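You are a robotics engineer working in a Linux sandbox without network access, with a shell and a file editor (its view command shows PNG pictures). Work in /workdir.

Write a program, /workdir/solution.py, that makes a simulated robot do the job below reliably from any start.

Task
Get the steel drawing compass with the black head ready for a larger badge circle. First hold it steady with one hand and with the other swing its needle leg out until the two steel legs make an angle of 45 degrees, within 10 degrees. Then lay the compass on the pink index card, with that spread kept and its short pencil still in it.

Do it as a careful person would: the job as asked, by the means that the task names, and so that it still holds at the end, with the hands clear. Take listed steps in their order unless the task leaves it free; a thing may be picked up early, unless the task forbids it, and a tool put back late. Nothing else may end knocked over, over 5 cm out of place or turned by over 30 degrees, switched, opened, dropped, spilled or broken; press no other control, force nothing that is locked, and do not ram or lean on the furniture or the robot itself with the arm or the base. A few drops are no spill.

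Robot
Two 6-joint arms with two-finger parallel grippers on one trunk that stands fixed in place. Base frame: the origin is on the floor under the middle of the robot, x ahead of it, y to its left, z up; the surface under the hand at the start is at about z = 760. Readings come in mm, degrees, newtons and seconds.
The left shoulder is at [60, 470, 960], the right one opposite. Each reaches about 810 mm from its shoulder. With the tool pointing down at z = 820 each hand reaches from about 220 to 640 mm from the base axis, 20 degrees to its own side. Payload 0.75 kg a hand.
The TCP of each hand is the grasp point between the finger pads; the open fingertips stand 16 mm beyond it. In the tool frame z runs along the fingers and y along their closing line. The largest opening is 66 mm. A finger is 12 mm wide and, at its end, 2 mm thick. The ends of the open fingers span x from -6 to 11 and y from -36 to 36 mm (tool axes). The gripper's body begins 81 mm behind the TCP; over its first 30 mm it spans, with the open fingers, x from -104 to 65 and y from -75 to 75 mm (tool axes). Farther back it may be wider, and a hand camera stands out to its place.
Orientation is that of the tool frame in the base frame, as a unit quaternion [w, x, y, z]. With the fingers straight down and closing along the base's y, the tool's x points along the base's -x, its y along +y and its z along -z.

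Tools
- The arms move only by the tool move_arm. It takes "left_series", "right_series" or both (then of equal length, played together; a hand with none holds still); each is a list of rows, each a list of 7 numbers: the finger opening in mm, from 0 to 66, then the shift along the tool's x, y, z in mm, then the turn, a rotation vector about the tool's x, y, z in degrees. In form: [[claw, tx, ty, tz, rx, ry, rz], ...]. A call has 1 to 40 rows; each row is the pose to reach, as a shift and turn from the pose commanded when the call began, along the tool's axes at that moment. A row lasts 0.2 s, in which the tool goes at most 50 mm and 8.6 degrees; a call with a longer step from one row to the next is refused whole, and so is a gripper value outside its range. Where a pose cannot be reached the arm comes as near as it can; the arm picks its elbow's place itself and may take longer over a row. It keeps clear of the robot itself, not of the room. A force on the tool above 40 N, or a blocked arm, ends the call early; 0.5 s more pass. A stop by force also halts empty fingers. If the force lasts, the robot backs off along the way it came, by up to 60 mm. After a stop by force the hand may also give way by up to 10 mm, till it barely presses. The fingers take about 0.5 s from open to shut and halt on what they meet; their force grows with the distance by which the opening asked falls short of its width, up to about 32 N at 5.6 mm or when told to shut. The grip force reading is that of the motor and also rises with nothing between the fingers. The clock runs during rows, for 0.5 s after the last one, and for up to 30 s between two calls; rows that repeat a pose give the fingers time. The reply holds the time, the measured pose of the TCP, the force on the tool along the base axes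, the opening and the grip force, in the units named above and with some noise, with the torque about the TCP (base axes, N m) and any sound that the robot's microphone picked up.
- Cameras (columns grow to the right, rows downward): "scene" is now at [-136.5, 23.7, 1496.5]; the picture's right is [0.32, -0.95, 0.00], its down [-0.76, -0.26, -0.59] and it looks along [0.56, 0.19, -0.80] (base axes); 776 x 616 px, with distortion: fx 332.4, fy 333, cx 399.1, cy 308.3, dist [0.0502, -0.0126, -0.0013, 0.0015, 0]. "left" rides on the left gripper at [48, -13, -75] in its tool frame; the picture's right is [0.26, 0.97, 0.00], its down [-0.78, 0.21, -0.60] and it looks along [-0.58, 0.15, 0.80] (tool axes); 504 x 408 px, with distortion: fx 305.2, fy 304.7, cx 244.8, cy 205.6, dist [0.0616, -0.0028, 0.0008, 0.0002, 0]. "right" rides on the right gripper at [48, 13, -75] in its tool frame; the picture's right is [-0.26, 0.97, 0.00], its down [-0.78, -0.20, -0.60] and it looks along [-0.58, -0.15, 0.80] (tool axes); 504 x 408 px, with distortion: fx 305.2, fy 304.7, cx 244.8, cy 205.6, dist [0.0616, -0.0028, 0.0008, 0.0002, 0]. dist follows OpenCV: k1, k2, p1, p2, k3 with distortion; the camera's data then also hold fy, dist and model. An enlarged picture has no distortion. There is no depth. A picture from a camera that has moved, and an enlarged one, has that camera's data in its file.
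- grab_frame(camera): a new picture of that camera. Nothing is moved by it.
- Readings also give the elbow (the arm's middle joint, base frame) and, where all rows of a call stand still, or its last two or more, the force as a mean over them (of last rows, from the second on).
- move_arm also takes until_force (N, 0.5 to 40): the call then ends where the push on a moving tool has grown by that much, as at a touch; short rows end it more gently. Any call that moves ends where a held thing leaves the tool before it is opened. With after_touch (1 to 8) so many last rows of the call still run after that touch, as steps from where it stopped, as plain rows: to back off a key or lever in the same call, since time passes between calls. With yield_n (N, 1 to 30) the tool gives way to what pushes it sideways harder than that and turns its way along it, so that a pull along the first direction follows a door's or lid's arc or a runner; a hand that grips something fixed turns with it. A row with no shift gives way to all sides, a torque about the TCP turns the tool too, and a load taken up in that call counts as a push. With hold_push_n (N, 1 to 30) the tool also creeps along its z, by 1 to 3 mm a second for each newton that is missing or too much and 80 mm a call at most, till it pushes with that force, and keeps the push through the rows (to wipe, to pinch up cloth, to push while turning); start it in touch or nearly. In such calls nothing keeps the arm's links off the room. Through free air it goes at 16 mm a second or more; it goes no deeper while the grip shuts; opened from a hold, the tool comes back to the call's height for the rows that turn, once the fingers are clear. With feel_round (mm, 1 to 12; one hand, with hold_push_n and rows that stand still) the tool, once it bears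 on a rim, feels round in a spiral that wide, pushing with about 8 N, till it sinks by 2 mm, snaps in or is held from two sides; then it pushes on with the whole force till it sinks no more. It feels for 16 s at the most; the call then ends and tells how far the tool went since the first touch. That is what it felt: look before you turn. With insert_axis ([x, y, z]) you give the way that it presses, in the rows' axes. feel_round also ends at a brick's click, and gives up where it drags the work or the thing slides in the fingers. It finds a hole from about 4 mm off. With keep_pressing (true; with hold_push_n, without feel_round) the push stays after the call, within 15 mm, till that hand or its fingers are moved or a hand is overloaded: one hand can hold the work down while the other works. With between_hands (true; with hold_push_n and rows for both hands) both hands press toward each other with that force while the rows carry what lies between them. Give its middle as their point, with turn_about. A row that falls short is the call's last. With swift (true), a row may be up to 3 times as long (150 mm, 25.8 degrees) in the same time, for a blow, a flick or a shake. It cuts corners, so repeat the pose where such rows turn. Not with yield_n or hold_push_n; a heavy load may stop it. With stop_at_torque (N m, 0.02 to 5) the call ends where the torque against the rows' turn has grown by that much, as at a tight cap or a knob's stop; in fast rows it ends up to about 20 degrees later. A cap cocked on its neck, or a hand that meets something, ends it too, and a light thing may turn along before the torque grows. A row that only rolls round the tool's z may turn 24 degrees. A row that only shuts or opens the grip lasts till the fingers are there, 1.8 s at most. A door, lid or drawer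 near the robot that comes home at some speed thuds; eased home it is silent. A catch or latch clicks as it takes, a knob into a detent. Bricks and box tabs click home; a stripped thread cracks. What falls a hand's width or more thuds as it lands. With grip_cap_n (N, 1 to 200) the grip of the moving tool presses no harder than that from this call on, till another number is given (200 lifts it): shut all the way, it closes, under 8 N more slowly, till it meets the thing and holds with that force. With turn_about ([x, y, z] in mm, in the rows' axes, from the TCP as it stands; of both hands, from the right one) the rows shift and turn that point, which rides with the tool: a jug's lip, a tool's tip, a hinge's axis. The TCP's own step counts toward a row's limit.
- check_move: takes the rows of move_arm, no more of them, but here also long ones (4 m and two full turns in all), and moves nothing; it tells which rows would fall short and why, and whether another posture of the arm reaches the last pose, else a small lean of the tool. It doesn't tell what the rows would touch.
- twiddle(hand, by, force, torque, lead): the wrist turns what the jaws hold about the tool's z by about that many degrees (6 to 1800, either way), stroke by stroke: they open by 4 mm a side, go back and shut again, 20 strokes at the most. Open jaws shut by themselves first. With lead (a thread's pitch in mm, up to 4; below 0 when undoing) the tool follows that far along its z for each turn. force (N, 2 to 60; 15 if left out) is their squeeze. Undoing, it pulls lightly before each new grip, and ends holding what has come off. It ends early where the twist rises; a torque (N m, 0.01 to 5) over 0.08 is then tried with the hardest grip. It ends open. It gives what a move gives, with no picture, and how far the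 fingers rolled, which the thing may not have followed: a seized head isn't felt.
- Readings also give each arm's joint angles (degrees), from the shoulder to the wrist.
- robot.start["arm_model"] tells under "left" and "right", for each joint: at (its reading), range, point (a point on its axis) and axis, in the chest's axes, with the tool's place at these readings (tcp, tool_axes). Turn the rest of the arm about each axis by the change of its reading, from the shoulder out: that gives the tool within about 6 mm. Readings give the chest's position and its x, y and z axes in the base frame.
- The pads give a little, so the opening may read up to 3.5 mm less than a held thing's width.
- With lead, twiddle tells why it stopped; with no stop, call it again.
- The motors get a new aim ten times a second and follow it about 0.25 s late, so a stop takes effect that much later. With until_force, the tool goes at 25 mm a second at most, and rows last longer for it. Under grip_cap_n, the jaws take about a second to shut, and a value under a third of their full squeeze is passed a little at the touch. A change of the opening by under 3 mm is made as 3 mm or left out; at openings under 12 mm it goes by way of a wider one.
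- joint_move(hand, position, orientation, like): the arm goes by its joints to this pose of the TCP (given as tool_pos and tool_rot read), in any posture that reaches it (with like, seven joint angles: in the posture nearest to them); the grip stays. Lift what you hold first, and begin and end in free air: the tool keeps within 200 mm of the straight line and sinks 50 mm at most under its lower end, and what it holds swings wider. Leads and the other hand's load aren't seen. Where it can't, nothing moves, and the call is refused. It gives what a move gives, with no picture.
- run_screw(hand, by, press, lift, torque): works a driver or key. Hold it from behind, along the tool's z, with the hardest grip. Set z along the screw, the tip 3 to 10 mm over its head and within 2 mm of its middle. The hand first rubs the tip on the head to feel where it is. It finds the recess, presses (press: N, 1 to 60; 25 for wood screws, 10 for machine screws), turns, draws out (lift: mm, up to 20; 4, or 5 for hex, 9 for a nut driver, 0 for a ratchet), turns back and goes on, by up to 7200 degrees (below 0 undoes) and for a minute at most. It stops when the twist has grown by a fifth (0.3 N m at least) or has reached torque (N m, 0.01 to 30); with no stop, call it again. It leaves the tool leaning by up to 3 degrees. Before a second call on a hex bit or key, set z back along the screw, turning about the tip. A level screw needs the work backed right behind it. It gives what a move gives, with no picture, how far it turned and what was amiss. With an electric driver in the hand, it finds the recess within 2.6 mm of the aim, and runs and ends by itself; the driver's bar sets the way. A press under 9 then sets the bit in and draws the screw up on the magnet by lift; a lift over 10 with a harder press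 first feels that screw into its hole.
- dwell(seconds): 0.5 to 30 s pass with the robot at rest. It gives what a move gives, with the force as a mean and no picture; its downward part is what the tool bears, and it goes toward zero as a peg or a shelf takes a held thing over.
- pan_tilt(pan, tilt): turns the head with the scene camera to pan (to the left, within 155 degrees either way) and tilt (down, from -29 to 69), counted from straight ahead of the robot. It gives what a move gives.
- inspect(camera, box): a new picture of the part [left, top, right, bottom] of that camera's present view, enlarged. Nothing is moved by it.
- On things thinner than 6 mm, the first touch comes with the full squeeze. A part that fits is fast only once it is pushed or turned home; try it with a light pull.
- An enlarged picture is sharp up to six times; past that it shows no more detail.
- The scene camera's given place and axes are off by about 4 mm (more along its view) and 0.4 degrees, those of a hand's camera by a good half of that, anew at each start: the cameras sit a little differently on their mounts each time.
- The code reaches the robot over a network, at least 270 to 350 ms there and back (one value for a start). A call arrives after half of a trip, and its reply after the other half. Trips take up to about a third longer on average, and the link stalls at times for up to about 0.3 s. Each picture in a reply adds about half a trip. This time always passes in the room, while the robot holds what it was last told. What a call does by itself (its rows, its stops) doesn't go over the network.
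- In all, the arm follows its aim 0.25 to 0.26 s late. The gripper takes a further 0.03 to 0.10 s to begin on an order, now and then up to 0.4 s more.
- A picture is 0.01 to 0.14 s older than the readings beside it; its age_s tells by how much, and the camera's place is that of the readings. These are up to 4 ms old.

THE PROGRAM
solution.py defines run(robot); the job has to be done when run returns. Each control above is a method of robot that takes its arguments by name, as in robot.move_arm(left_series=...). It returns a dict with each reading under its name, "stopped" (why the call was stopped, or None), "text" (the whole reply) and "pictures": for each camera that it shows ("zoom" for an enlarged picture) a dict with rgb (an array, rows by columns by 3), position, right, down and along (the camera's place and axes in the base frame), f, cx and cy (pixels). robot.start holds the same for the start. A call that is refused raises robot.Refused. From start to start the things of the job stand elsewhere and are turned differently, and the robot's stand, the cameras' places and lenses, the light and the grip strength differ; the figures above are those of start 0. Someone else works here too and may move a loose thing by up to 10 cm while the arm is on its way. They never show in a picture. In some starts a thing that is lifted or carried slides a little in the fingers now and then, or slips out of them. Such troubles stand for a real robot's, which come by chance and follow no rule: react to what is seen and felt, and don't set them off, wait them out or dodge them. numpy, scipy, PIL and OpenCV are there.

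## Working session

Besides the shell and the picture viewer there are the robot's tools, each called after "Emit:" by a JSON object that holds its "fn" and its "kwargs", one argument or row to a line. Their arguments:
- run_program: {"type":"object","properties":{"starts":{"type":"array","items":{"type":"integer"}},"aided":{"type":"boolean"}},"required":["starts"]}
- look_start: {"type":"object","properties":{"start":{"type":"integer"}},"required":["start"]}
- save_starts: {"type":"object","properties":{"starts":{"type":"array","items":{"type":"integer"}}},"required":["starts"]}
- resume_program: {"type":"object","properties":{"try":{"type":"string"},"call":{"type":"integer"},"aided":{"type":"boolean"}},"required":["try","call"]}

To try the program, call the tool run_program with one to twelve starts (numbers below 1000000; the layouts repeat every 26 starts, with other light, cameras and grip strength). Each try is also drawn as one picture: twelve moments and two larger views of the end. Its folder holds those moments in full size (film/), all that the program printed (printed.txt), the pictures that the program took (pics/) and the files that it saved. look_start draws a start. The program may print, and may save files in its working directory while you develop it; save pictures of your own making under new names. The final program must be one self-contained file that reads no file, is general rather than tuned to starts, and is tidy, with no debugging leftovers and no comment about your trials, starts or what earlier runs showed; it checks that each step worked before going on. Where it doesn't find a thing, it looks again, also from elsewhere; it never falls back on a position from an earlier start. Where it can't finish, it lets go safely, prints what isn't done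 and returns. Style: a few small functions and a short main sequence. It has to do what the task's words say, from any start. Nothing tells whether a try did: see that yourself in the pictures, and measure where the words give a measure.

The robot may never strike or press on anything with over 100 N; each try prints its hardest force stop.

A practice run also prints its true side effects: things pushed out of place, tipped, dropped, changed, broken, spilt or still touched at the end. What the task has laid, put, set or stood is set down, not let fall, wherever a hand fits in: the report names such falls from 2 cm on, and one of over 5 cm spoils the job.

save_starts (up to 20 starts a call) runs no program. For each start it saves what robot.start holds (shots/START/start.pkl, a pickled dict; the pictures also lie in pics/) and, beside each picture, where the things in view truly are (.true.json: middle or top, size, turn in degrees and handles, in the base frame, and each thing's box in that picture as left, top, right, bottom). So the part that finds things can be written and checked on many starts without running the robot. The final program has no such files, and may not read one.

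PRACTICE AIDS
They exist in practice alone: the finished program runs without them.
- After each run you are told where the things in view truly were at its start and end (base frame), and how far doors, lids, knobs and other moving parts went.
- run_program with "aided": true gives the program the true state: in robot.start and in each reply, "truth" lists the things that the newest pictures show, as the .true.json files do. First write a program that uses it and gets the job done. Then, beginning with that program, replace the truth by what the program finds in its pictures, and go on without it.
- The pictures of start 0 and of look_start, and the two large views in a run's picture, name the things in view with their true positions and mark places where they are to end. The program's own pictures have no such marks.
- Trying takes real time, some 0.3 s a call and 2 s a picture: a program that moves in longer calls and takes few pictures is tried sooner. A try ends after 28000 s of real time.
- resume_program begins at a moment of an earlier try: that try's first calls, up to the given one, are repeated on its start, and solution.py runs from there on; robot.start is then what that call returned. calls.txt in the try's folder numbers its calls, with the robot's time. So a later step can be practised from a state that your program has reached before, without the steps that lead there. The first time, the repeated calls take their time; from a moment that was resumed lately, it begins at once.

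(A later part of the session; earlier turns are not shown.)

```bash
cd /workdir && cut -c1-230 runs/011_start2/log.txt
```

```text
  SHIFT [-0.2  2.6 -0.8]
  SHIFT [-1.1  1.2  0.3]
== survey call 0 t 0
    1 3.1 ml [381.8 383.1 977.4] q [ 15  -2 109   0  74   0] F [14 -4  3] w 66.0  
      TRUTH [380.0, 80.0, 765.0] [0.05, 0.07, 1.0] 23.6 [[430.0, 75.0, 763.0]]
    2 4.2 jl [380.1 384.4 974.5] q [ 15  -2 109   0  74   0] F [10 -2  5] w 66.0  
      TRUTH [380.0, 80.0, 765.0] [0.05, 0.07, 1.0] 23.6 [[430.0, 75.0, 763.0]]
    3 8.3 mr [ 381.6 -383.   975.4] q [ 15  -2 109   1  74   0] F [16  5  2] w 66.0  
      TRUTH [380.0, 80.0, 765.0] [0.05, 0.07, 1.0] 23.6 [[430.0, 75.0, 763.0]]
    4 9.4 jr [ 379.8 -385.   972.5] q [ 15  -2 109   0  74   0] F [9 2 2] w 66.0  
      TRUTH [380.0, 80.0, 765.0] [0.05, 0.07, 1.0] 23.6 [[430.0, 75.0, 763.0]]
      TRUTH [380.0, 80.0, 765.0] [0.05, 0.07, 1.0] 23.6 [[430.0, 75.0, 763.0]]
      TRUTH [380.0, 80.0, 765.0] [0.05, 0.07, 1.0] 23.6 [[430.0, 75.0, 763.0]]
  CARD 006_scene Card(centre=array([419., -79., 760.]), yaw=np.float64(148.5))
      TRUTH [380.0, 80.0, 765.0] [0.05, 0.07, 1.0] 23.6 [[430.0, 75.0, 763.0]]
  FIT 007_zoom piv [380.9  81.6 765.1] h -19.1 up [-2.4  2. ] s 24.2 | 1.00 1.00 1.00 0.95 0.88 0.86 1.00 0.72 | match d [ 2.2  0.6 -0.1]
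  FIND [-5.2 -0.6  0.1] guess piv [386.1  82.2 765. ] h -20.0 up [0. 0.] s 24.0
== pick_up call 7 t 10.8
  card_pose left [401.9 -42.9 773.9] yaw -43.5 lean 30.0
  meeting_pose left [351.1 156.  803.9] yaw -100.0 lean 30.0
  card_pose right [ 434.  -119.6  773.9] yaw 132.5 lean 30.0
  meeting_pose right [ 317.9 -155.7  803.9] yaw 70.0 lean 30.0
  card_pose left [400.  -53.8 775.8] yaw -35.5 lean 15.0
  card_pose right [ 432.2 -117.7  775.8] yaw 132.5 lean 15.0
  card_pose left None
  card_pose right [ 430.2 -115.4  777. ] yaw 132.5 lean 0.0
    8 21.6 ml [396.5 154.6 874.3] q [ 53  24  97 -28  55 -92] F [ 3 -3  6] w 66.0  
      TRUTH [380.0, 80.0, 765.0] [0.05, 0.07, 1.0] 23.6 [[430.0, 75.0, 763.0]]
    9 23.7 ml [375.   87.2 849.8] q [  58   25  103  -35   34 -115] F [ 2 -3  6] w 66.0  
      TRUTH [380.0, 80.0, 765.0] [0.05, 0.07, 1.0] 23.6 [[430.0, 75.0, 763.0]]
    10 24.8 ml [372.8  85.2 849.9] q [  58   25  103  -35   33 -115] F [0 4 0] w 66.0  
      TRUTH [380.0, 80.0, 765.0] [0.05, 0.07, 1.0] 23.6 [[430.0, 75.0, 763.0]]
    11 25.9 ml [373.3  85.  850.1] q [  58   25  103  -35   33 -115] F [-1  4 -4] w 66.0  
      TRUTH [380.0, 80.0, 765.0] [0.05, 0.07, 1.0] 23.6 [[430.0, 75.0, 763.0]]
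    12 27.0 ml [373.9  84.  851.3] q [  58   25  103  -35   33 -115] F [-3  6 -6] w 66.0  
      TRUTH [380.0, 80.0, 765.0] [0.05, 0.07, 1.0] 23.6 [[430.0, 75.0, 763.0]]
  go left [375.1  83.6 854. ] yaw -19.1 lean 30.0 err [-1.2  0.4 -2.7] lag [ 0.2 -0.3  0.3  0.3  0.   0.2] [-0.1 -1.8 -0.8  0.1 -0.3  0. ]
      TRUTH [380.0, 80.0, 765.0] [0.05, 0.07, 1.0] 23.6 [[430.0, 75.0, 763.0]]
      TRUTH [380.0, 80.0, 765.0] [0.05, 0.07, 1.0] 23.6 [[430.0, 75.0, 763.0]]
  SHIFT [-0.4  2.2 -0.1]
  FIT 014_left piv [382.1  82.1 766.8] h -16.5 up [-3.6 -2. ] s 24.4 | 0.98 1.00 0.69 0.76 1.00 1.00 0.90 1.00 | match d [ 0.7 -1.3 -1.7]
  FIND [1.3 0.5 1.7] guess piv [380.9  81.6 765.1] h -19.1 up [-2.4  2. ] s 24.2
    15 30.5 ml [377.3  82.8 805.9] q [  58   31  103  -43   30 -104] F [-8 12  5] w 30.0  
      TRUTH [380.0, 80.0, 765.0] [0.05, 0.07, 1.0] 23.6 [[430.0, 75.0, 763.0]]
  go left [376.3  83.9 805.7] yaw -16.5 lean 30.0 err [ 1.  -1.1  0.2] lag [ 0.2 -0.4  0.3  0.4  0.   0.2] [-0.1 -1.8 -0.5  0.1 -0.5 -0.5]
      TRUTH [380.0, 80.0, 765.0] [0.05, 0.07, 1.0] 23.6 [[430.0, 75.0, 763.0]]
      TRUTH [380.0, 80.0, 765.0] [0.05, 0.07, 1.0] 23.6 [[430.0, 75.0, 763.0]]
  FIT 017_left piv [383.   82.  766.7] h -16.2 up [-5.5 -4.3] s 24.3 | 1.00 0.00 0.86 0.76 1.00 1.00 1.00 0.94 | match d [0.1 0.1 0.1]
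  FIND [ 0.9 -0.1 -0.1] guess piv [382.1  82.1 766.8] h -16.5 up [-3.6 -2. ] s 24.4
    18 33.5 ml [377.4  81.4 798.9] q [  58   32  103  -44   29 -102] F [ 3 -4  6] w 30.0  
      TRUTH [380.0, 80.0, 765.0] [0.05, 0.07, 1.0] 23.6 [[430.0, 75.0, 763.0]]
    19 34.7 ml [377.1  84.1 797.1] q [  58   32  103  -44   29 -102] F [ 2 -4  4] w 30.0  
      TRUTH [380.0, 80.0, 765.0] [0.05, 0.07, 1.0] 23.6 [[430.0, 75.0, 763.0]]
  go left [377.2  83.7 797.6] yaw -16.2 lean 30.0 err [-0.1  0.4 -0.5] lag [ 0.2 -0.4  0.5  0.2 -0.  -0.2] [-0.1 -1.8 -0.5  0.1 -0.2 -0.3]
    20 35.8 ml [376.4  85.  783.7] q [ 58  34 103 -47  28 -99] F [ 2 -4  6] w 30.0  
      TRUTH [380.0, 80.0, 765.0] [0.05, 0.07, 1.0] 23.6 [[430.0, 75.0, 763.0]]
    21 36.9 ml [376.2  84.8 779.7] q [ 58  34 103 -47  27 -98] F [-6 12  6] w 30.0  
      TRUTH [380.0, 80.0, 765.0] [0.05, 0.07, 1.0] 23.6 [[430.0, 75.0, 763.0]]
    22 38.0 ml [376.4  84.6 778.2] q [ 58  34 103 -47  27 -98] F [-6 12  7] w 30.0  
      TRUTH [380.0, 80.0, 765.0] [0.05, 0.07, 1.0] 23.6 [[430.0, 75.0, 763.0]]
    23 39.2 ml [376.3  83.8 776.1] q [ 58  35 103 -48  27 -97] F [-5  8  4] w 30.0  
      TRUTH [380.0, 80.0, 765.0] [0.05, 0.07, 1.0] 23.6 [[430.0, 75.0, 763.0]]
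    24 40.2 ml [376.   83.  775.7] q [ 58  35 103 -48  27 -97] F [-7 10  8] w 30.0  
      TRUTH [380.0, 80.0, 765.0] [0.05, 0.07, 1.0] 23.6 [[430.0, 75.0, 763.0]]
    25 41.3 ml [376.4  83.  775.7] q [ 58  35 103 -48  27 -97] F [-8  8  8] w 30.0  
      TRUTH [380.0, 80.0, 765.0] [0.05, 0.07, 1.0] 23.6 [[430.0, 75.0, 763.0]]
  TOUCH left [377.2  83.7 775.6] yaw -16.2 lean 30.0 err [-0.8 -0.7  0.1]
  SEAT [ 1.2 -0.9 11.1] twist -0.0 pitch -4.1 roll 5.8 s 24.3
    26 42.5 ml [377.1  83.  775.7] q [ 58  35 103 -48  27 -97] F [-4  2  6] w 15.8  
      TRUTH [381.0, 80.0, 766.0] [0.05, 0.07, 1.0] 23.6 [[431.0, 75.0, 763.0]]
      TRUTH [381.0, 80.0, 766.0] [0.05, 0.07, 1.0] 23.6 [[431.0, 75.0, 763.0]]
      TRUTH [381.0, 80.0, 766.0] [0.05, 0.07, 1.0] 23.6 [[431.0, 75.0, 763.0]]
  FIT 028_left piv [384.3  81.7 767. ] h -15.4 up [-4.7 -4.5] s 24.6 | 1.00 0.00 0.89 0.78 0.00 0.21 0.75 0.94 | match d [ 0.5  0.3 -0.3]
  FIND [ 0.5 -0.3  0.3] guess piv [383.7  82.  766.7] h -16.2 up [-5.7 -4.2] s 24.3
  SEAT [ 1.8 -0.6 11.1] twist -0.8 pitch -3.2 roll 5.8 s 24.6
    29 45.9 ml [375.9  85.6 799.4] q [  58   32  103  -42   30 -103] F [ 1  2 -8] w 16.1  
      TRUTH [380.0, 82.0, 789.0] [0.05, 0.05, 1.0] 23.6 [[429.0, 77.0, 787.0]]
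    30 47.0 ml [375.9  83.8 806.2] q [  58   31  103  -42   30 -104] F [ 3 -4 -8] w 16.1  
      TRUTH [380.0, 80.0, 796.0] [0.04, 0.06, 1.0] 23.6 [[430.0, 76.0, 794.0]]
  go left [376.4  83.  805.7] yaw -16.2 lean 30.0 err [-0.5  0.8  0.5] lag [ 0.2 -0.2  0.5  0.  -0.  -0.3] [-0.2 -2.3 -0.5  0.1 -0.3 -0.1]
== swing_leg call 30 t 47.0
  meeting_pose left [344.2 -70.8 803.9] yaw -40.8 lean 30.0
    31 49.6 ml [343.6 -68.8 800.7] q [  66   46   74  -23   35 -138] F [-8 20  4] w 15.6  
      TRUTH [347.0, -74.0, 789.0] [0.03, -0.04, 1.0] 23.6 [[391.0, -97.0, 787.0]]
    32 50.6 ml [343.3 -71.2 802.9] q [  66   46   73  -22   35 -140] F [-2  7 -7] w 15.6  
      TRUTH [346.0, -77.0, 792.0] [0.03, -0.04, 1.0] 23.6 [[390.0, -100.0, 789.0]]
  go left [344.2 -70.8 803.9] yaw -40.8 lean 30.0 err [-0.9 -0.4 -1. ] lag [ 0.2 -0.3  0.5  0.   0.   0.2] [-0.2 -2.4 -0.8 -0.1 -0.3 -0.1]
      TRUTH [347.0, -77.0, 793.0] [0.03, -0.03, 1.0] 23.6 [[391.0, -101.0, 790.0]]
      TRUTH [347.0, -77.0, 793.0] [0.03, -0.03, 1.0] 23.6 [[391.0, -101.0, 790.0]]
  FIT 034_left piv [349.2 -76.3 794.2] h -38.3 up [-4.4 -3.5] s 24.6 | 1.00 0.00 0.89 0.92 0.00 0.21 0.90 0.89 | match d [-0.6 -0.3  0. ]
  FIND [ 0.1 -0.9 -0. ] guess piv [349.1 -75.4 794.2] h -40.1 up [-6.  -2.5] s 24.6
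  SEAT [ 1.2 -0.3 12.2] twist -2.7 pitch -1.4 roll 5.5 s 24.6
== sweep call 34 t 52.0
    35 57.5 mr [412.2 -93.1 846.2] q [38 53 52 25 93 55] F [-21 -17   1] w 66.0  
      TRUTH [347.0, -77.0, 793.0] [0.03, -0.04, 1.0] 23.6 [[391.0, -101.0, 790.0]]
    36 58.5 mr [410.9 -88.2 848.9] q [38 53 52 25 93 56] F [-14 -12  -3] w 66.0  
      TRUTH [347.0, -77.0, 793.0] [0.03, -0.04, 1.0] 23.6 [[391.0, -101.0, 790.0]]
    37 59.6 mr [411.9 -90.8 845.3] q [38 53 52 25 92 56] F [21 17 -3] w 66.0  
      TRUTH [347.0, -77.0, 793.0] [0.03, -0.04, 1.0] 23.6 [[391.0, -101.0, 790.0]]
    38 60.7 mr [410.6 -89.8 846.3] q [38 52 52 25 92 56] F [23 17 -6] w 66.0  
      TRUTH [347.0, -77.0, 793.0] [0.03, -0.04, 1.0] 23.6 [[391.0, -101.0, 790.0]]
    39 62.0 mr [408.9 -89.6 851.1] q [38 52 52 25 93 56] F [13 11 -6] w 66.0  
      TRUTH [347.0, -77.0, 793.0] [0.03, -0.04, 1.0] 23.6 [[391.0, -101.0, 790.0]]
  go right [411.7 -89.3 852.4] yaw 159.7 lean 30.0 err [-2.8 -0.3 -1.3] lag [ 0.1 -0.6  0.4  0.2 -0.1 -0.1] [-0.1 -3.2  0.   0.  -0.2 -0.4]
      TRUTH [347.0, -77.0, 793.0] [0.03, -0.04, 1.0] 23.6 [[391.0, -101.0, 790.0]]
      TRUTH [347.0, -77.0, 793.0] [0.03, -0.04, 1.0] 23.6 [[391.0, -101.0, 790.0]]
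  SHIFT [-1.2  0.8  0.9]
  FIT 041_right piv [349.5 -76.3 798.1] h -40.4 up [-2.2 -4.9] s 24.3 | 1.00 1.00 1.00 1.00 0.00 0.14 0.40 0.43 | match d [-2.3 -1.  -4. ]
  FIND [0.3 0.  4. ] guess piv [349.2 -76.3 794.2] h -38.3 up [-4.4 -3.5] s 24.6
    42 65.4 mr [410.7 -91.3 829.2] q [38 52 56 26 88 55] F [4 4 5] w 47.0  
      TRUTH [347.0, -77.0, 793.0] [0.03, -0.04, 1.0] 23.6 [[391.0, -101.0, 790.0]]
  go right [411.6 -91.7 827.8] yaw 157.6 lean 30.0 err [-0.9  0.4  1.4] lag [ 0.1 -0.3  0.3  0.3 -0.1 -0.1] [-0.3 -3.2  0.   0.  -0.3 -0.2]
      TRUTH [347.0, -77.0, 793.0] [0.03, -0.04, 1.0] 23.6 [[391.0, -101.0, 790.0]]
      TRUTH [347.0, -77.0, 793.0] [0.03, -0.04, 1.0] 23.6 [[391.0, -101.0, 790.0]]
  FIT 044_right piv [350.  -75.9 799.9] h -40.8 up [-0.7 -5.7] s 23.7 | 1.00 1.00 0.97 0.86 0.38 0.14 0.00 0.00 | match d [ 1.5 -1.4 -1.8]
  FIND [0.5 0.4 1.8] guess piv [349.5 -76.3 798.1] h -40.4 up [-2.2 -4.9] s 24.6
    45 68.5 mr [411.6 -92.6 823.1] q [37 53 56 26 88 55] F [-14 -10   3] w 47.0  
      TRUTH [347.0, -77.0, 793.0] [0.03, -0.04, 1.0] 23.6 [[391.0, -101.0, 790.0]]
  go right [412.1 -91.7 823.9] yaw 157.2 lean 30.0 err [-0.5 -0.9 -0.8] lag [ 0.1 -0.3  0.3  0.4 -0.1  0.1] [-0.3 -3.2 -0.2  0.  -0.3 -0.2]
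    46 69.5 mr [410.  -93.6 800.4] q [37 55 56 26 86 55] F [-20 -14   5] w 47.0  
      TRUTH [347.0, -77.0, 793.0] [0.03, -0.04, 1.0] 23.6 [[391.0, -101.0, 790.0]]
    47 70.7 mr [414.4 -91.1 803.1] q [37 55 56 26 85 54] F [20 16 -7] w 47.0  
      TRUTH [347.0, -77.0, 793.0] [0.03, -0.04, 1.0] 23.6 [[391.0, -101.0, 790.0]]
    48 71.7 mr [411.6 -92.8 804.1] q [37 55 57 26 86 54] F [10  8 -7] w 47.0  
      TRUTH [347.0, -77.0, 793.0] [0.03, -0.04, 1.0] 23.6 [[391.0, -101.0, 790.0]]
  go right [412.1 -91.7 803.9] yaw 157.2 lean 30.0 err [-0.5 -1.1  0.2] lag [ 0.2 -0.9  0.4  0.4 -0.2  0. ] [-0.3 -3.2 -0.2 -0.  -0.6 -0.2]
    49 73.0 mr [411.2 -93.6 804.3] q [37 54 57 26 85 54] F [24 17 -7] w 27.1  
      TRUTH [347.0, -77.0, 793.0] [0.03, -0.04, 1.0] 29.3 [[392.0, -99.0, 790.0]]
      TRUTH [347.0, -77.0, 793.0] [0.03, -0.04, 1.0] 29.4 [[392.0, -99.0, 790.0]]
      TRUTH [347.0, -77.0, 793.0] [0.03, -0.04, 1.0] 29.4 [[392.0, -99.0, 790.0]]
  FIT 051_left piv [349.  -76.  794.7] h -38.6 up [-1.6 -3.9] s 30.4 | 1.00 0.00 0.97 0.89 0.00 0.14 0.88 0.72 | match d [-0.8  0.7 -0.5]
  FIND [-0.2  0.3  0.5] guess piv [349.2 -76.3 794.2] h -38.3 up [-4.4 -3.5] s 24.6
  SEAT [ 1.1 -0.3 11.6] twist -2.3 pitch 1.1 roll 4.0 s 30.4
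    52 76.5 mr [411.2 -94.  804.3] q [37 54 57 26 85 54] F [ 8  5 -8] w 12.2  
      TRUTH [347.0, -77.0, 793.0] [0.04, -0.04, 1.0] 40.4 [[394.0, -93.0, 790.0]]
      TRUTH [347.0, -77.0, 793.0] [0.04, -0.04, 1.0] 40.4 [[394.0, -93.0, 790.0]]
      TRUTH [347.0, -77.0, 793.0] [0.04, -0.04, 1.0] 40.4 [[394.0, -93.0, 790.0]]
  FIT 054_left piv [349.  -75.5 794. ] h -37.6 up [-0.8 -1.5] s 41.1 | 1.00 0.00 0.83 0.90 0.75 0.07 0.90 0.61 | match d [-1.   1.5  0.7]
  FIND [ 0.   0.5 -0.7] guess piv [349.  -76.  794.7] h -38.6 up [-1.6 -3.9] s 30.4
  SEAT [ 1.1 -0.3 11.8] twist -3.2 pitch 0.0 roll 1.7 s 41.1
    55 80.0 mr [411.1 -94.5 804.3] q [37 54 57 26 86 54] F [ 8  5 -8] w 8.9  
      TRUTH [347.0, -77.0, 793.0] [0.04, -0.04, 1.0] 42.4 [[395.0, -92.0, 790.0]]
      TRUTH [347.0, -77.0, 793.0] [0.04, -0.04, 1.0] 42.5 [[395.0, -92.0, 790.0]]
      TRUTH [347.0, -77.0, 793.0] [0.04, -0.04, 1.0] 42.5 [[395.0, -92.0, 790.0]]
  FIT 057_left piv [348.8 -75.2 792.3] h -37.4 up [-0.3  0.8] s 42.7 | 1.00 0.00 0.89 0.90 1.00 0.07 0.90 0.61 | match d [-0.9  0.7  1.7]
  FIND [-0.1  0.3 -1.7] guess piv [349.  -75.5 794. ] h -37.6 up [-0.8 -1.5] s 41.1
  SEAT [-0.  -0.2 13.1] twist -3.3 pitch -1.0 roll -0.4 s 42.7
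    58 83.7 mr [411.  -95.  804.3] q [37 54 57 26 85 54] F [24 16 -6] w 6.0  
      TRUTH [347.0, -77.0, 793.0] [0.04, -0.04, 1.0] 44.1 [[395.0, -91.0, 790.0]]
      TRUTH [347.0, -77.0, 793.0] [0.04, -0.04, 1.0] 44.1 [[395.0, -91.0, 790.0]]
      TRUTH [347.0, -77.0, 793.0] [0.04, -0.04, 1.0] 44.1 [[395.0, -91.0, 790.0]]
  FIT 060_left piv [348.7 -75.2 790.8] h -37.2 up [0.3 2.5] s 44.2 | 1.00 0.00 0.97 0.83 1.00 0.07 0.90 0.78 | match d [-0.9  1.1  1.5]
  FIND [-0.1 -0.1 -1.5] guess piv [348.8 -75.2 792.3] h -37.4 up [-0.3  0.8] s 42.7
  SEAT [-0.8  0.1 14.4] twist -3.5 pitch -1.5 roll -2.1 s 44.2
    61 87.2 mr [410.4 -94.7 804.2] q [37 54 57 26 86 54] F [ 0 -1 -7] w 37.0  
      TRUTH [347.0, -77.0, 793.0] [0.04, -0.04, 1.0] 44.1 [[395.0, -91.0, 790.0]]
    62 88.5 mr [411.9 -91.2 838. ] q [37 52 55 26 89 56] F [-1 -1 -9] w 37.0  
      TRUTH [347.0, -77.0, 793.0] [0.04, -0.04, 1.0] 44.1 [[395.0, -92.0, 790.0]]
  go right [412.1 -91.7 838.9] yaw 157.2 lean 30.0 err [-0.2  0.5 -0.9] lag [ 0.2 -0.9  0.4  0.3 -0.2 -0.1] [-0.3 -3.4 -0.1 -0.  -0.6 -0.2]
      TRUTH [347.0, -77.0, 793.0] [0.04, -0.04, 1.0] 44.0 [[395.0, -92.0, 790.0]]
      TRUTH [347.0, -77.0, 793.0] [0.04, -0.04, 1.0] 44.0 [[395.0, -92.0, 790.0]]
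  FIT 064_left piv [348.3 -75.4 789.9] h -37.3 up [1.2 3.6] s 44.0 | 1.00 0.00 0.94 0.86 1.00 0.07 0.88 0.89 | match d [-0.5  0.2  0.9]
  FIND [-0.5 -0.2 -0.9] guess piv [348.7 -75.2 790.8] h -37.2 up [0.3 2.5] s 44.2
  SEAT [-1.4  0.2 15.1] twist -3.5 pitch -1.5 roll -3.6 s 44.0
    65 92.1 mr [411.8 -91.  889.7] q [38 48 52 26 96 59] F [ 3  2 -7] w 37.0  
      TRUTH [347.0, -77.0, 793.0] [0.04, -0.04, 1.0] 44.0 [[395.0, -92.0, 790.0]]
    66 96.8 mr [ 380.  -383.2  986.7] q [ 15  -4 109   0  74   0] F [15  5  2] w 66.0  
      TRUTH [347.0, -77.0, 793.0] [0.04, -0.05, 1.0] 43.8 [[395.0, -92.0, 790.0]]
    67 97.9 jr [ 379.1 -384.2  979.2] q [ 15  -3 110   0  74   0] F [-5 -1  0] w 66.0  
      TRUTH [347.0, -77.0, 793.0] [0.04, -0.05, 1.0] 43.8 [[395.0, -92.0, 790.0]]
== aim_at_card call 67 t 97.9
      TRUTH [347.0, -77.0, 793.0] [0.04, -0.05, 1.0] 43.8 [[395.0, -92.0, 790.0]]
  CARD 068_scene Card(centre=array([ 453., -148.,  760.]), yaw=np.float64(147.0))
  card_pose left None
  card_pose left None
  card_pose right [ 466.9 -188.9  773.9] yaw 131.0 lean 30.0
  card_pose left None
  card_pose right [ 465.2 -187.   775.8] yaw 131.0 lean 15.0
  card_pose left None
  card_pose right [ 463.2 -184.7  777. ] yaw 131.0 lean 0.0
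  relay_pose left [391.4  59.5 779. ] yaw 19.2 lean 30.0
== put_down call 68 t 97.9
    69 101.8 ml [387.8  62.6 802.5] q [ 62  43  80 -35  59 -80] F [ 1 -2 -8] w 15.8  
      TRUTH [394.0, 63.0, 792.0] [0.05, 0.0, 1.0] 43.7 [[431.0, 97.0, 790.0]]
    70 103.0 ml [392.5  60.4 810.3] q [ 62  43  79 -35  59 -80] F [-2  2 -8] w 15.8  
      TRUTH [398.0, 61.0, 800.0] [0.05, 0.02, 1.0] 43.7 [[435.0, 95.0, 797.0]]
    71 104.0 ml [391.3  59.2 808.9] q [ 62  43  79 -35  59 -80] F [-8 16  2] w 15.8  
      TRUTH [397.0, 59.0, 798.0] [0.05, 0.02, 1.0] 43.7 [[434.0, 93.0, 796.0]]
  go left [391.4  59.5 809. ] yaw 19.2 lean 30.0 err [-0.1 -0.3 -0.1] lag [ 0.2 -0.4 -0.1  0.3  0.  -0.1] [-0.2 -2.7 -0.7  0.  -0.3 -0.1]
    72 105.1 ml [391.7  57.2 794.4] q [ 62  44  79 -36  57 -79] F [ 2 -5  4] w 15.8  
      TRUTH [398.0, 57.0, 784.0] [0.05, 0.03, 1.0] 43.6 [[435.0, 91.0, 781.0]]
    73 106.3 ml [391.5  58.9 790.9] q [ 62  45  79 -36  57 -78] F [ 2 -1  4] w 15.8  
      TRUTH [397.0, 59.0, 780.0] [0.04, 0.02, 1.0] 43.6 [[434.0, 93.0, 778.0]]
    74 107.5 ml [391.   60.8 788.8] q [ 62  45  79 -37  57 -78] F [ 3 -6  6] w 15.8  
      TRUTH [397.0, 61.0, 778.0] [0.04, 0.02, 1.0] 43.6 [[434.0, 95.0, 776.0]]
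    75 108.6 ml [389.7  60.3 785. ] q [ 62  45  79 -36  57 -78] F [-8 17  4] w 15.8  
      TRUTH [396.0, 61.0, 775.0] [0.05, 0.01, 1.0] 43.6 [[432.0, 94.0, 772.0]]
    76 109.7 ml [390.7  60.2 785.2] q [ 62  45  79 -36  56 -78] F [-10  15   4] w 15.8  
      TRUTH [397.0, 61.0, 774.0] [0.05, 0.02, 1.0] 43.5 [[433.0, 94.0, 772.0]]
    77 110.8 ml [391.7  60.1 783.7] q [ 62  46  79 -37  56 -78] F [-6  9  5] w 15.8  
      TRUTH [398.0, 60.0, 773.0] [0.04, 0.02, 1.0] 43.5 [[435.0, 94.0, 771.0]]
    78 111.8 ml [391.9  60.1 781.1] q [ 62  46  79 -37  56 -77] F [-7 12  4] w 15.8  
      TRUTH [398.0, 61.0, 771.0] [0.04, 0.02, 1.0] 43.5 [[434.0, 94.0, 768.0]]
    79 112.9 ml [391.8  60.5 778.6] q [ 62  46  79 -37  56 -77] F [-8 13  5] w 15.8  
      TRUTH [398.0, 61.0, 768.0] [0.04, 0.02, 1.0] 43.5 [[434.0, 94.0, 766.0]]
    80 114.0 ml [392.   60.3 778.3] q [ 62  46  79 -37  56 -77] F [-8 12  6] w 15.8  
      TRUTH [398.0, 60.0, 768.0] [0.04, 0.02, 1.0] 43.5 [[435.0, 94.0, 766.0]]
    81 115.0 ml [392.3  59.7 776. ] q [ 62  46  79 -37  56 -77] F [-10  16   7] w 15.8  
      TRUTH [398.0, 60.0, 765.0] [0.0, 0.01, 1.0] 43.4 [[435.0, 94.0, 765.0]]
    82 116.1 ml [393.3  59.  775.8] q [ 62  47  79 -38  55 -77] F [  3 -10   7] w 15.8  
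      TRUTH [399.0, 59.0, 765.0] [0.0, 0.02, 1.0] 43.4 [[436.0, 93.0, 764.0]]
  TOUCH left [391.4  59.5 779. ] yaw 19.2 lean 30.0 err [ 1.9 -0.5 -3.2]
    83 118.1 ml [393.6  59.1 776. ] q [ 62  47  79 -38  55 -76] F [-2  6  0] w 29.8  
      TRUTH [400.0, 60.0, 765.0] [0.01, 0.05, 1.0] 43.4 [[437.0, 93.0, 763.0]]
    84 119.6 ml [394.1  59.3 804.8] q [ 62  44  78 -36  58 -79] F [-1  4 -8] w 29.8  
      TRUTH [400.0, 60.0, 765.0] [0.01, 0.05, 1.0] 43.4 [[437.0, 93.0, 763.0]]
== clear_hands call 84 t 119.6
    85 121.3 ml [394.   60.1 889. ] q [ 62  36  75 -33  68 -86] F [-1  2 -9] w 29.8  
      TRUTH [400.0, 60.0, 765.0] [0.01, 0.05, 1.0] 43.4 [[437.0, 93.0, 763.0]]
    86 126.8 ml [385.7 375.1 982.4] q [ 16  -2 107   0  75  -4] F [14 -5  4] w 65.8  
      TRUTH [400.0, 60.0, 765.0] [0.01, 0.05, 1.0] 43.4 [[437.0, 93.0, 763.0]]
    87 127.9 ml [379.7 385.  987.3] q [ 15  -4 109   0  74   0] F [13 -4  5] w 65.8  
      TRUTH [400.0, 60.0, 765.0] [0.01, 0.05, 1.0] 43.4 [[437.0, 93.0, 763.0]]
    88 129.0 jl [379.2 385.  980.3] q [ 15  -3 109   0  74   0] F [ 1 -1  7] w 65.8  
      TRUTH [400.0, 60.0, 765.0] [0.01, 0.05, 1.0] 43.4 [[437.0, 93.0, 763.0]]
== survey call 88 t 129.0
      TRUTH [400.0, 60.0, 765.0] [0.01, 0.05, 1.0] 43.4 [[437.0, 93.0, 763.0]]
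      TRUTH [400.0, 60.0, 765.0] [0.01, 0.05, 1.0] 43.4 [[437.0, 93.0, 763.0]]
  CARD 090_scene Card(centre=array([ 451., -146.,  760.]), yaw=np.float64(148.5))
      TRUTH [400.0, 60.0, 765.0] [0.01, 0.05, 1.0] 43.4 [[437.0, 93.0, 763.0]]
  FIT 091_zoom piv [400.1  61.4 765. ] h 20.5 up [-1.6  3. ] s 44.7 | 1.00 0.92 0.94 0.76 0.50 0.86 1.00 0.56 | match d [0.2 0.6 0. ]
  FIND [-1.2 -1.6 -0. ] guess piv [401.3  63.  765. ] h 20.0 up [0. 0.] s 45.0
== pick_up call 91 t 130.3
  card_pose left None
  card_pose right [ 466.  -186.6  773.9] yaw 132.5 lean 30.0
  card_pose left None
  card_pose right [ 464.2 -184.7  775.8] yaw 132.5 lean 15.0
  card_pose left None
  card_pose right [ 462.2 -182.4  777. ] yaw 132.5 lean 0.0
    92 140.5 mr [435.6 -71.5 888.9] q [ 54  41  63 -23  74 -92] F [-12 -17   0] w 66.0  
      TRUTH [400.0, 60.0, 765.0] [0.01, 0.05, 1.0] 43.4 [[437.0, 93.0, 763.0]]
    93 143.0 mr [393.7  56.8 855.7] q [  64   48   59  -25   53 -125] F [-10 -21   2] w 66.0  
      TRUTH [400.0, 60.0, 765.0] [0.01, 0.05, 1.0] 43.4 [[437.0, 93.0, 763.0]]
    94 144.0 mr [394.5  60.7 856.1] q [  64   48   59  -26   52 -125] F [ -4 -13   3] w 66.0  
      TRUTH [400.0, 60.0, 765.0] [0.01, 0.05, 1.0] 43.4 [[437.0, 93.0, 763.0]]
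  go right [394.4  59.3 853.9] yaw 20.5 lean 30.0 err [0.1 1.4 2.2] lag [ 0.2 -0.2  0.3 -0.  -0.1  0.5] [-0.5 -2.1 -0.6 -0.4 -0.3 -0. ]
      TRUTH [400.0, 60.0, 765.0] [0.01, 0.05, 1.0] 43.4 [[437.0, 93.0, 763.0]]
      TRUTH [400.0, 60.0, 765.0] [0.01, 0.05, 1.0] 43.4 [[437.0, 93.0, 763.0]]
  SHIFT [-1.3  1.3 -0.2]
  FIT 096_right piv [399.   58.  763.3] h 19.2 up [-2.1  2.2] s 44.4 | 1.00 1.00 0.67 0.86 0.50 0.86 1.00 1.00 | match d [ 1.1 -0.6  1.7]
  FIND [-1.1 -3.4 -1.7] guess piv [400.1  61.4 765. ] h 20.5 up [-1.6  3. ] s 44.7
    97 147.3 mr [390.7  55.1 799.8] q [  64   52   62  -29   48 -119] F [2 5 5] w 30.0  
      TRUTH [400.0, 60.0, 765.0] [0.01, 0.05, 1.0] 43.4 [[437.0, 93.0, 763.0]]
    98 148.6 mr [394.7  54.3 800.6] q [  64   52   62  -29   47 -119] F [ -9 -16   4] w 30.0  
      TRUTH [400.0, 60.0, 765.0] [0.01, 0.05, 1.0] 43.4 [[437.0, 93.0, 763.0]]
  go right [393.3  56.  802.2] yaw 19.2 lean 30.0 err [ 1.4 -1.7 -1.6] lag [-0.  -0.3 -0.   0.1 -0.1  0.2] [-0.3 -2.1 -0.8 -0.2 -0.3 -0.3]
      TRUTH [400.0, 60.0, 765.0] [0.01, 0.05, 1.0] 43.4 [[437.0, 93.0, 763.0]]
      TRUTH [400.0, 60.0, 765.0] [0.01, 0.05, 1.0] 43.4 [[437.0, 93.0, 763.0]]
  FIT 100_right piv [399.9  56.3 762.8] h 18.9 up [-1.8  1.9] s 44.2 | 0.98 1.00 0.69 0.80 0.00 1.00 1.00 0.78 | match d [ 0.1 -0.3  0.5]
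  FIND [ 0.9 -1.7 -0.5] guess piv [399.   58.  763.3] h 19.2 up [-2.1  2.2] s 44.4
    101 151.7 mr [395.2  54.  794.3] q [  64   53   62  -29   46 -118] F [1 5 6] w 30.0  
      TRUTH [400.0, 60.0, 765.0] [0.01, 0.05, 1.0] 43.4 [[437.0, 93.0, 763.0]]
  go right [394.2  54.3 793.7] yaw 18.9 lean 30.0 err [ 1.  -0.3  0.6] lag [-0.  -0.1 -0.3  0.1 -0.1  0.2] [-0.3 -2.1 -0.8  0.   0.1 -0.3]
    102 152.8 mr [394.   51.4 777.1] q [  64   55   62  -29   46 -117] F [-10 -20   5] w 30.0  
      TRUTH [400.0, 60.0, 765.0] [0.01, 0.05, 1.0] 43.4 [[437.0, 93.0, 763.0]]
    103 153.8 mr [395.6  55.1 777.9] q [  64   55   62  -30   45 -117] F [-1 -5  6] w 30.0  
      TRUTH [400.0, 60.0, 765.0] [0.01, 0.05, 1.0] 43.4 [[437.0, 93.0, 763.0]]
    104 155.0 mr [395.6  56.  778. ] q [  64   55   62  -30   45 -117] F [3 4 5] w 30.0  
      TRUTH [400.0, 60.0, 765.0] [0.01, 0.05, 1.0] 43.4 [[437.0, 93.0, 763.0]]
  TOUCH right [394.2  54.3 771.7] yaw 18.9 lean 30.0 err [1.4 1.7 6.3]
  SEAT [-4.1  1.3 15.2] twist 0.4 pitch -0.5 roll -2.8 s 44.2
    105 156.2 mr [395.7  56.1 778. ] q [  64   55   62  -30   44 -117] F [-3 -8  6] w 15.4  
      TRUTH [400.0, 62.0, 765.0] [0.01, 0.04, 1.0] 43.4 [[436.0, 96.0, 764.0]]
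      TRUTH [400.0, 62.0, 765.0] [0.01, 0.04, 1.0] 43.4 [[436.0, 96.0, 764.0]]
      TRUTH [400.0, 62.0, 765.0] [0.01, 0.04, 1.0] 43.4 [[436.0, 96.0, 764.0]]
  FIT 107_right piv [401.2  57.8 762.9] h 20.5 up [-1.8  2.3] s 45.3 | 1.00 0.00 0.88 0.67 0.00 0.00 0.90 1.00 | match d [ 0.1 -1.4 -0. ]
  FIND [1.2 1.4 0. ] guess piv [400.   56.4 762.8] h 18.8 up [-1.9  1.9] s 44.2
  SEAT [-2.7  0.3 16. ] twist -1.3 pitch -0.2 roll -3.1 s 45.3
    108 159.5 mr [393.9  54.2 795.7] q [  64   53   61  -28   48 -120] F [-1 -2 -8] w 15.4  
      TRUTH [398.0, 59.0, 783.0] [0.02, 0.06, 1.0] 43.4 [[434.0, 94.0, 780.0]]
    109 160.6 mr [396.8  57.7 813. ] q [  64   51   62  -29   48 -119] F [12 25 -6] w 15.4  
      TRUTH [401.0, 63.0, 800.0] [0.0, 0.04, 1.0] 43.4 [[437.0, 98.0, 799.0]]
    110 161.7 mr [396.2  56.4 808.7] q [  64   52   62  -29   48 -119] F [ -5 -12   3] w 15.4  
      TRUTH [401.0, 62.0, 796.0] [0.0, 0.05, 1.0] 43.4 [[437.0, 96.0, 794.0]]
  go right [395.6  56.  808. ] yaw 19.3 lean 30.5 err [0.6 0.4 0.7] lag [ 0.1 -0.4  0.  -0.3 -0.2  0.3] [-0.3 -3.  -0.3 -0.4 -0.7  0.3]
== aim_at_card call 110 t 161.7
      TRUTH [400.0, 61.0, 796.0] [0.01, 0.05, 1.0] 43.4 [[437.0, 96.0, 794.0]]
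  CARD 111_scene None
  card_pose right [ 436.7 -105.6  782.7] yaw -48.8 lean 30.0
    112 165.6 mr [ 438.6 -106.5  814.2] q [ 55  49  66 -30  75 -66] F [ 7 11 -7] w 14.9  
      TRUTH [446.0, -110.0, 802.0] [0.06, -0.06, 1.0] 43.4 [[491.0, -130.0, 798.0]]
  go right [ 436.7 -105.6  812.7] yaw -48.8 lean 30.0 err [ 1.9 -0.9  1.5] lag [ 0.1 -0.4 -0.3  0.1  0.2  0.4] [-0.2 -2.8 -0.3 -0.4 -0.7  0.3]
      TRUTH [446.0, -110.0, 802.0] [0.06, -0.06, 1.0] 43.4 [[491.0, -130.0, 798.0]]
      TRUTH [446.0, -110.0, 802.0] [0.06, -0.06, 1.0] 43.4 [[491.0, -130.0, 798.0]]
  FIT 114_right piv [ 444.5 -113.2  797.8] h -47.5 up [2.7 1.6] s 45.2 | 0.98 0.00 0.75 0.71 0.00 0.14 0.80 0.89 | match d [-0.4 -0.6  1.3]
  FIND [ 2.4 -2.4 -1.3] guess piv [ 442.2 -110.9  799. ] h -47.2 up [1.8 2.2] s 45.3
  SEAT [-0.6 -0.2 18.8] twist -1.4 pitch 0.8 roll -3.4 s 45.2
      TRUTH [446.0, -110.0, 802.0] [0.06, -0.06, 1.0] 43.4 [[491.0, -130.0, 798.0]]
      TRUTH [446.0, -110.0, 802.0] [0.06, -0.06, 1.0] 43.4 [[491.0, -130.0, 798.0]]
  CARD 116_right Card(centre=array([ 445. , -146. ,  762.5]), yaw=np.float64(150.0))
  card_pose right [ 427.  -103.9  784.1] yaw -47.4 lean 30.0
== put_down call 116 t 169.0
    117 170.7 mr [ 429.1 -102.1  813.9] q [ 56  48  68 -30  74 -66] F [15 21 -7] w 14.9  
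      TRUTH [436.0, -105.0, 801.0] [0.07, -0.06, 1.0] 43.4 [[482.0, -124.0, 797.0]]
    118 171.7 mr [ 426.6 -103.5  814. ] q [ 56  48  68 -30  74 -66] F [15 19 -8] w 14.9  
      TRUTH [434.0, -107.0, 801.0] [0.07, -0.05, 1.0] 43.4 [[480.0, -126.0, 797.0]]
  go right [ 427.  -103.9  814.1] yaw -47.4 lean 30.0 err [-0.4  0.4 -0.1] lag [ 0.2 -0.4  0.5  0.1 -0.1  0.5] [-0.2 -3.1 -0.3 -0.5 -0.5  0.3]
    119 173.0 mr [ 426.3 -105.3  798.1] q [ 56  49  69 -31  72 -64] F [3 4 4] w 14.9  
      TRUTH [434.0, -108.0, 786.0] [0.06, -0.06, 1.0] 43.4 [[480.0, -127.0, 782.0]]
    120 174.1 mr [ 424.2 -106.7  790.3] q [ 56  50  69 -31  72 -64] F [-13 -17   4] w 14.9  
      TRUTH [431.0, -110.0, 778.0] [0.07, -0.05, 1.0] 43.4 [[477.0, -129.0, 774.0]]
    121 175.2 mr [ 425. -106.  790.] q [ 56  50  69 -31  72 -64] F [-12 -17   4] w 14.9  
      TRUTH [432.0, -109.0, 777.0] [0.07, -0.05, 1.0] 43.4 [[478.0, -128.0, 773.0]]
    122 176.3 mr [ 425.  -106.2  786.7] q [ 56  50  69 -31  72 -64] F [ -9 -10   4] w 14.9  
      TRUTH [432.0, -109.0, 774.0] [0.07, -0.05, 1.0] 43.4 [[478.0, -128.0, 770.0]]
    123 177.3 mr [ 426.2 -103.5  789.8] q [ 56  50  69 -31  71 -64] F [ 6 11 -8] w 14.9  
      TRUTH [433.0, -107.0, 777.0] [0.07, -0.06, 1.0] 43.4 [[479.0, -126.0, 773.0]]
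    124 178.4 mr [ 426.2 -104.6  786.3] q [ 56  50  69 -31  71 -64] F [0 1 4] w 14.9  
      TRUTH [434.0, -107.0, 774.0] [0.07, -0.06, 1.0] 43.4 [[480.0, -126.0, 769.0]]
    125 179.5 mr [ 426.7 -104.5  785.1] q [ 56  50  69 -31  71 -64] F [0 4 6] w 14.9  
      TRUTH [434.0, -107.0, 772.0] [0.06, -0.05, 1.0] 43.4 [[480.0, -126.0, 768.0]]
    126 180.6 mr [ 426.6 -104.4  782.8] q [ 56  51  69 -31  71 -64] F [0 3 6] w 14.9  
      TRUTH [434.0, -107.0, 770.0] [0.04, -0.03, 1.0] 43.4 [[480.0, -127.0, 768.0]]
    127 181.7 mr [ 426.9 -104.4  781. ] q [ 56  51  69 -31  70 -64] F [1 4 6] w 14.9  
      TRUTH [434.0, -107.0, 768.0] [0.03, -0.01, 1.0] 43.4 [[480.0, -127.0, 767.0]]
    128 182.8 mr [ 426.8 -104.7  780.2] q [ 56  51  69 -31  70 -63] F [-11 -14   9] w 14.9  
      TRUTH [434.0, -108.0, 767.0] [0.02, 0.0, 1.0] 43.4 [[480.0, -127.0, 767.0]]
    129 183.8 mr [ 426.9 -104.6  780.1] q [ 56  51  69 -31  70 -63] F [-12 -16  10] w 14.9  
      TRUTH [434.0, -108.0, 767.0] [0.02, 0.0, 1.0] 43.4 [[480.0, -127.0, 767.0]]
  TOUCH right [ 427.  -103.9  784.1] yaw -47.4 lean 30.0 err [-0.1 -0.7 -4. ]
    130 185.5 mr [ 427.  -104.6  780.3] q [ 56  51  69 -31  70 -63] F [1 0 0] w 30.0  
      TRUTH [435.0, -108.0, 768.0] [0.05, 0.01, 1.0] 43.4 [[481.0, -127.0, 765.0]]
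    131 187.0 mr [ 426.5 -104.1  809.2] q [ 56  48  68 -30  74 -65] F [-2 -1 -8] w 30.0  
      TRUTH [435.0, -108.0, 768.0] [0.05, 0.01, 1.0] 43.4 [[481.0, -127.0, 765.0]]
== clear_hands call 131 t 187.0
    132 188.5 mr [ 426.4 -104.5  891.5] q [ 56  41  65 -30  82 -71] F [-1 -1 -8] w 30.0  
      TRUTH [435.0, -108.0, 768.0] [0.05, 0.01, 1.0] 43.4 [[481.0, -127.0, 765.0]]
    133 193.3 mr [ 381.2 -385.5  989.5] q [ 15  -4 109   0  74  -1] F [14  5  3] w 66.0  
      TRUTH [435.0, -108.0, 768.0] [0.05, 0.01, 1.0] 43.4 [[481.0, -127.0, 765.0]]
    134 194.5 jr [ 379.9 -385.7  980.9] q [ 15  -3 109   0  74   0] F [2 0 7] w 66.0  
      TRUTH [435.0, -108.0, 768.0] [0.05, 0.01, 1.0] 43.4 [[481.0, -127.0, 765.0]]
== survey call 134 t 194.5
      TRUTH [435.0, -108.0, 768.0] [0.05, 0.01, 1.0] 43.4 [[481.0, -127.0, 765.0]]
      TRUTH [435.0, -108.0, 768.0] [0.05, 0.01, 1.0] 43.4 [[481.0, -127.0, 765.0]]
  CARD 136_scene Card(centre=array([ 451., -148.,  760.]), yaw=np.float64(147.0))
      TRUTH [435.0, -108.0, 768.0] [0.05, 0.01, 1.0] 43.4 [[481.0, -127.0, 765.0]]
  FIT 137_zoom piv [ 436.8 -108.   765.1] h -44.5 up [-3.2 -2.3] s 42.8 | 1.00 1.00 0.92 0.83 0.25 0.79 0.90 0.67 | match d [ 0.9 -1.5 -0.1]
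  FIND [-0.3  2.6  0.1] guess piv [ 437.1 -110.6  765. ] h -40.0 up [0. 0.] s 45.0
END {'n': 137, 'clock': 195.8, 'pic': '137_zoom'}
```

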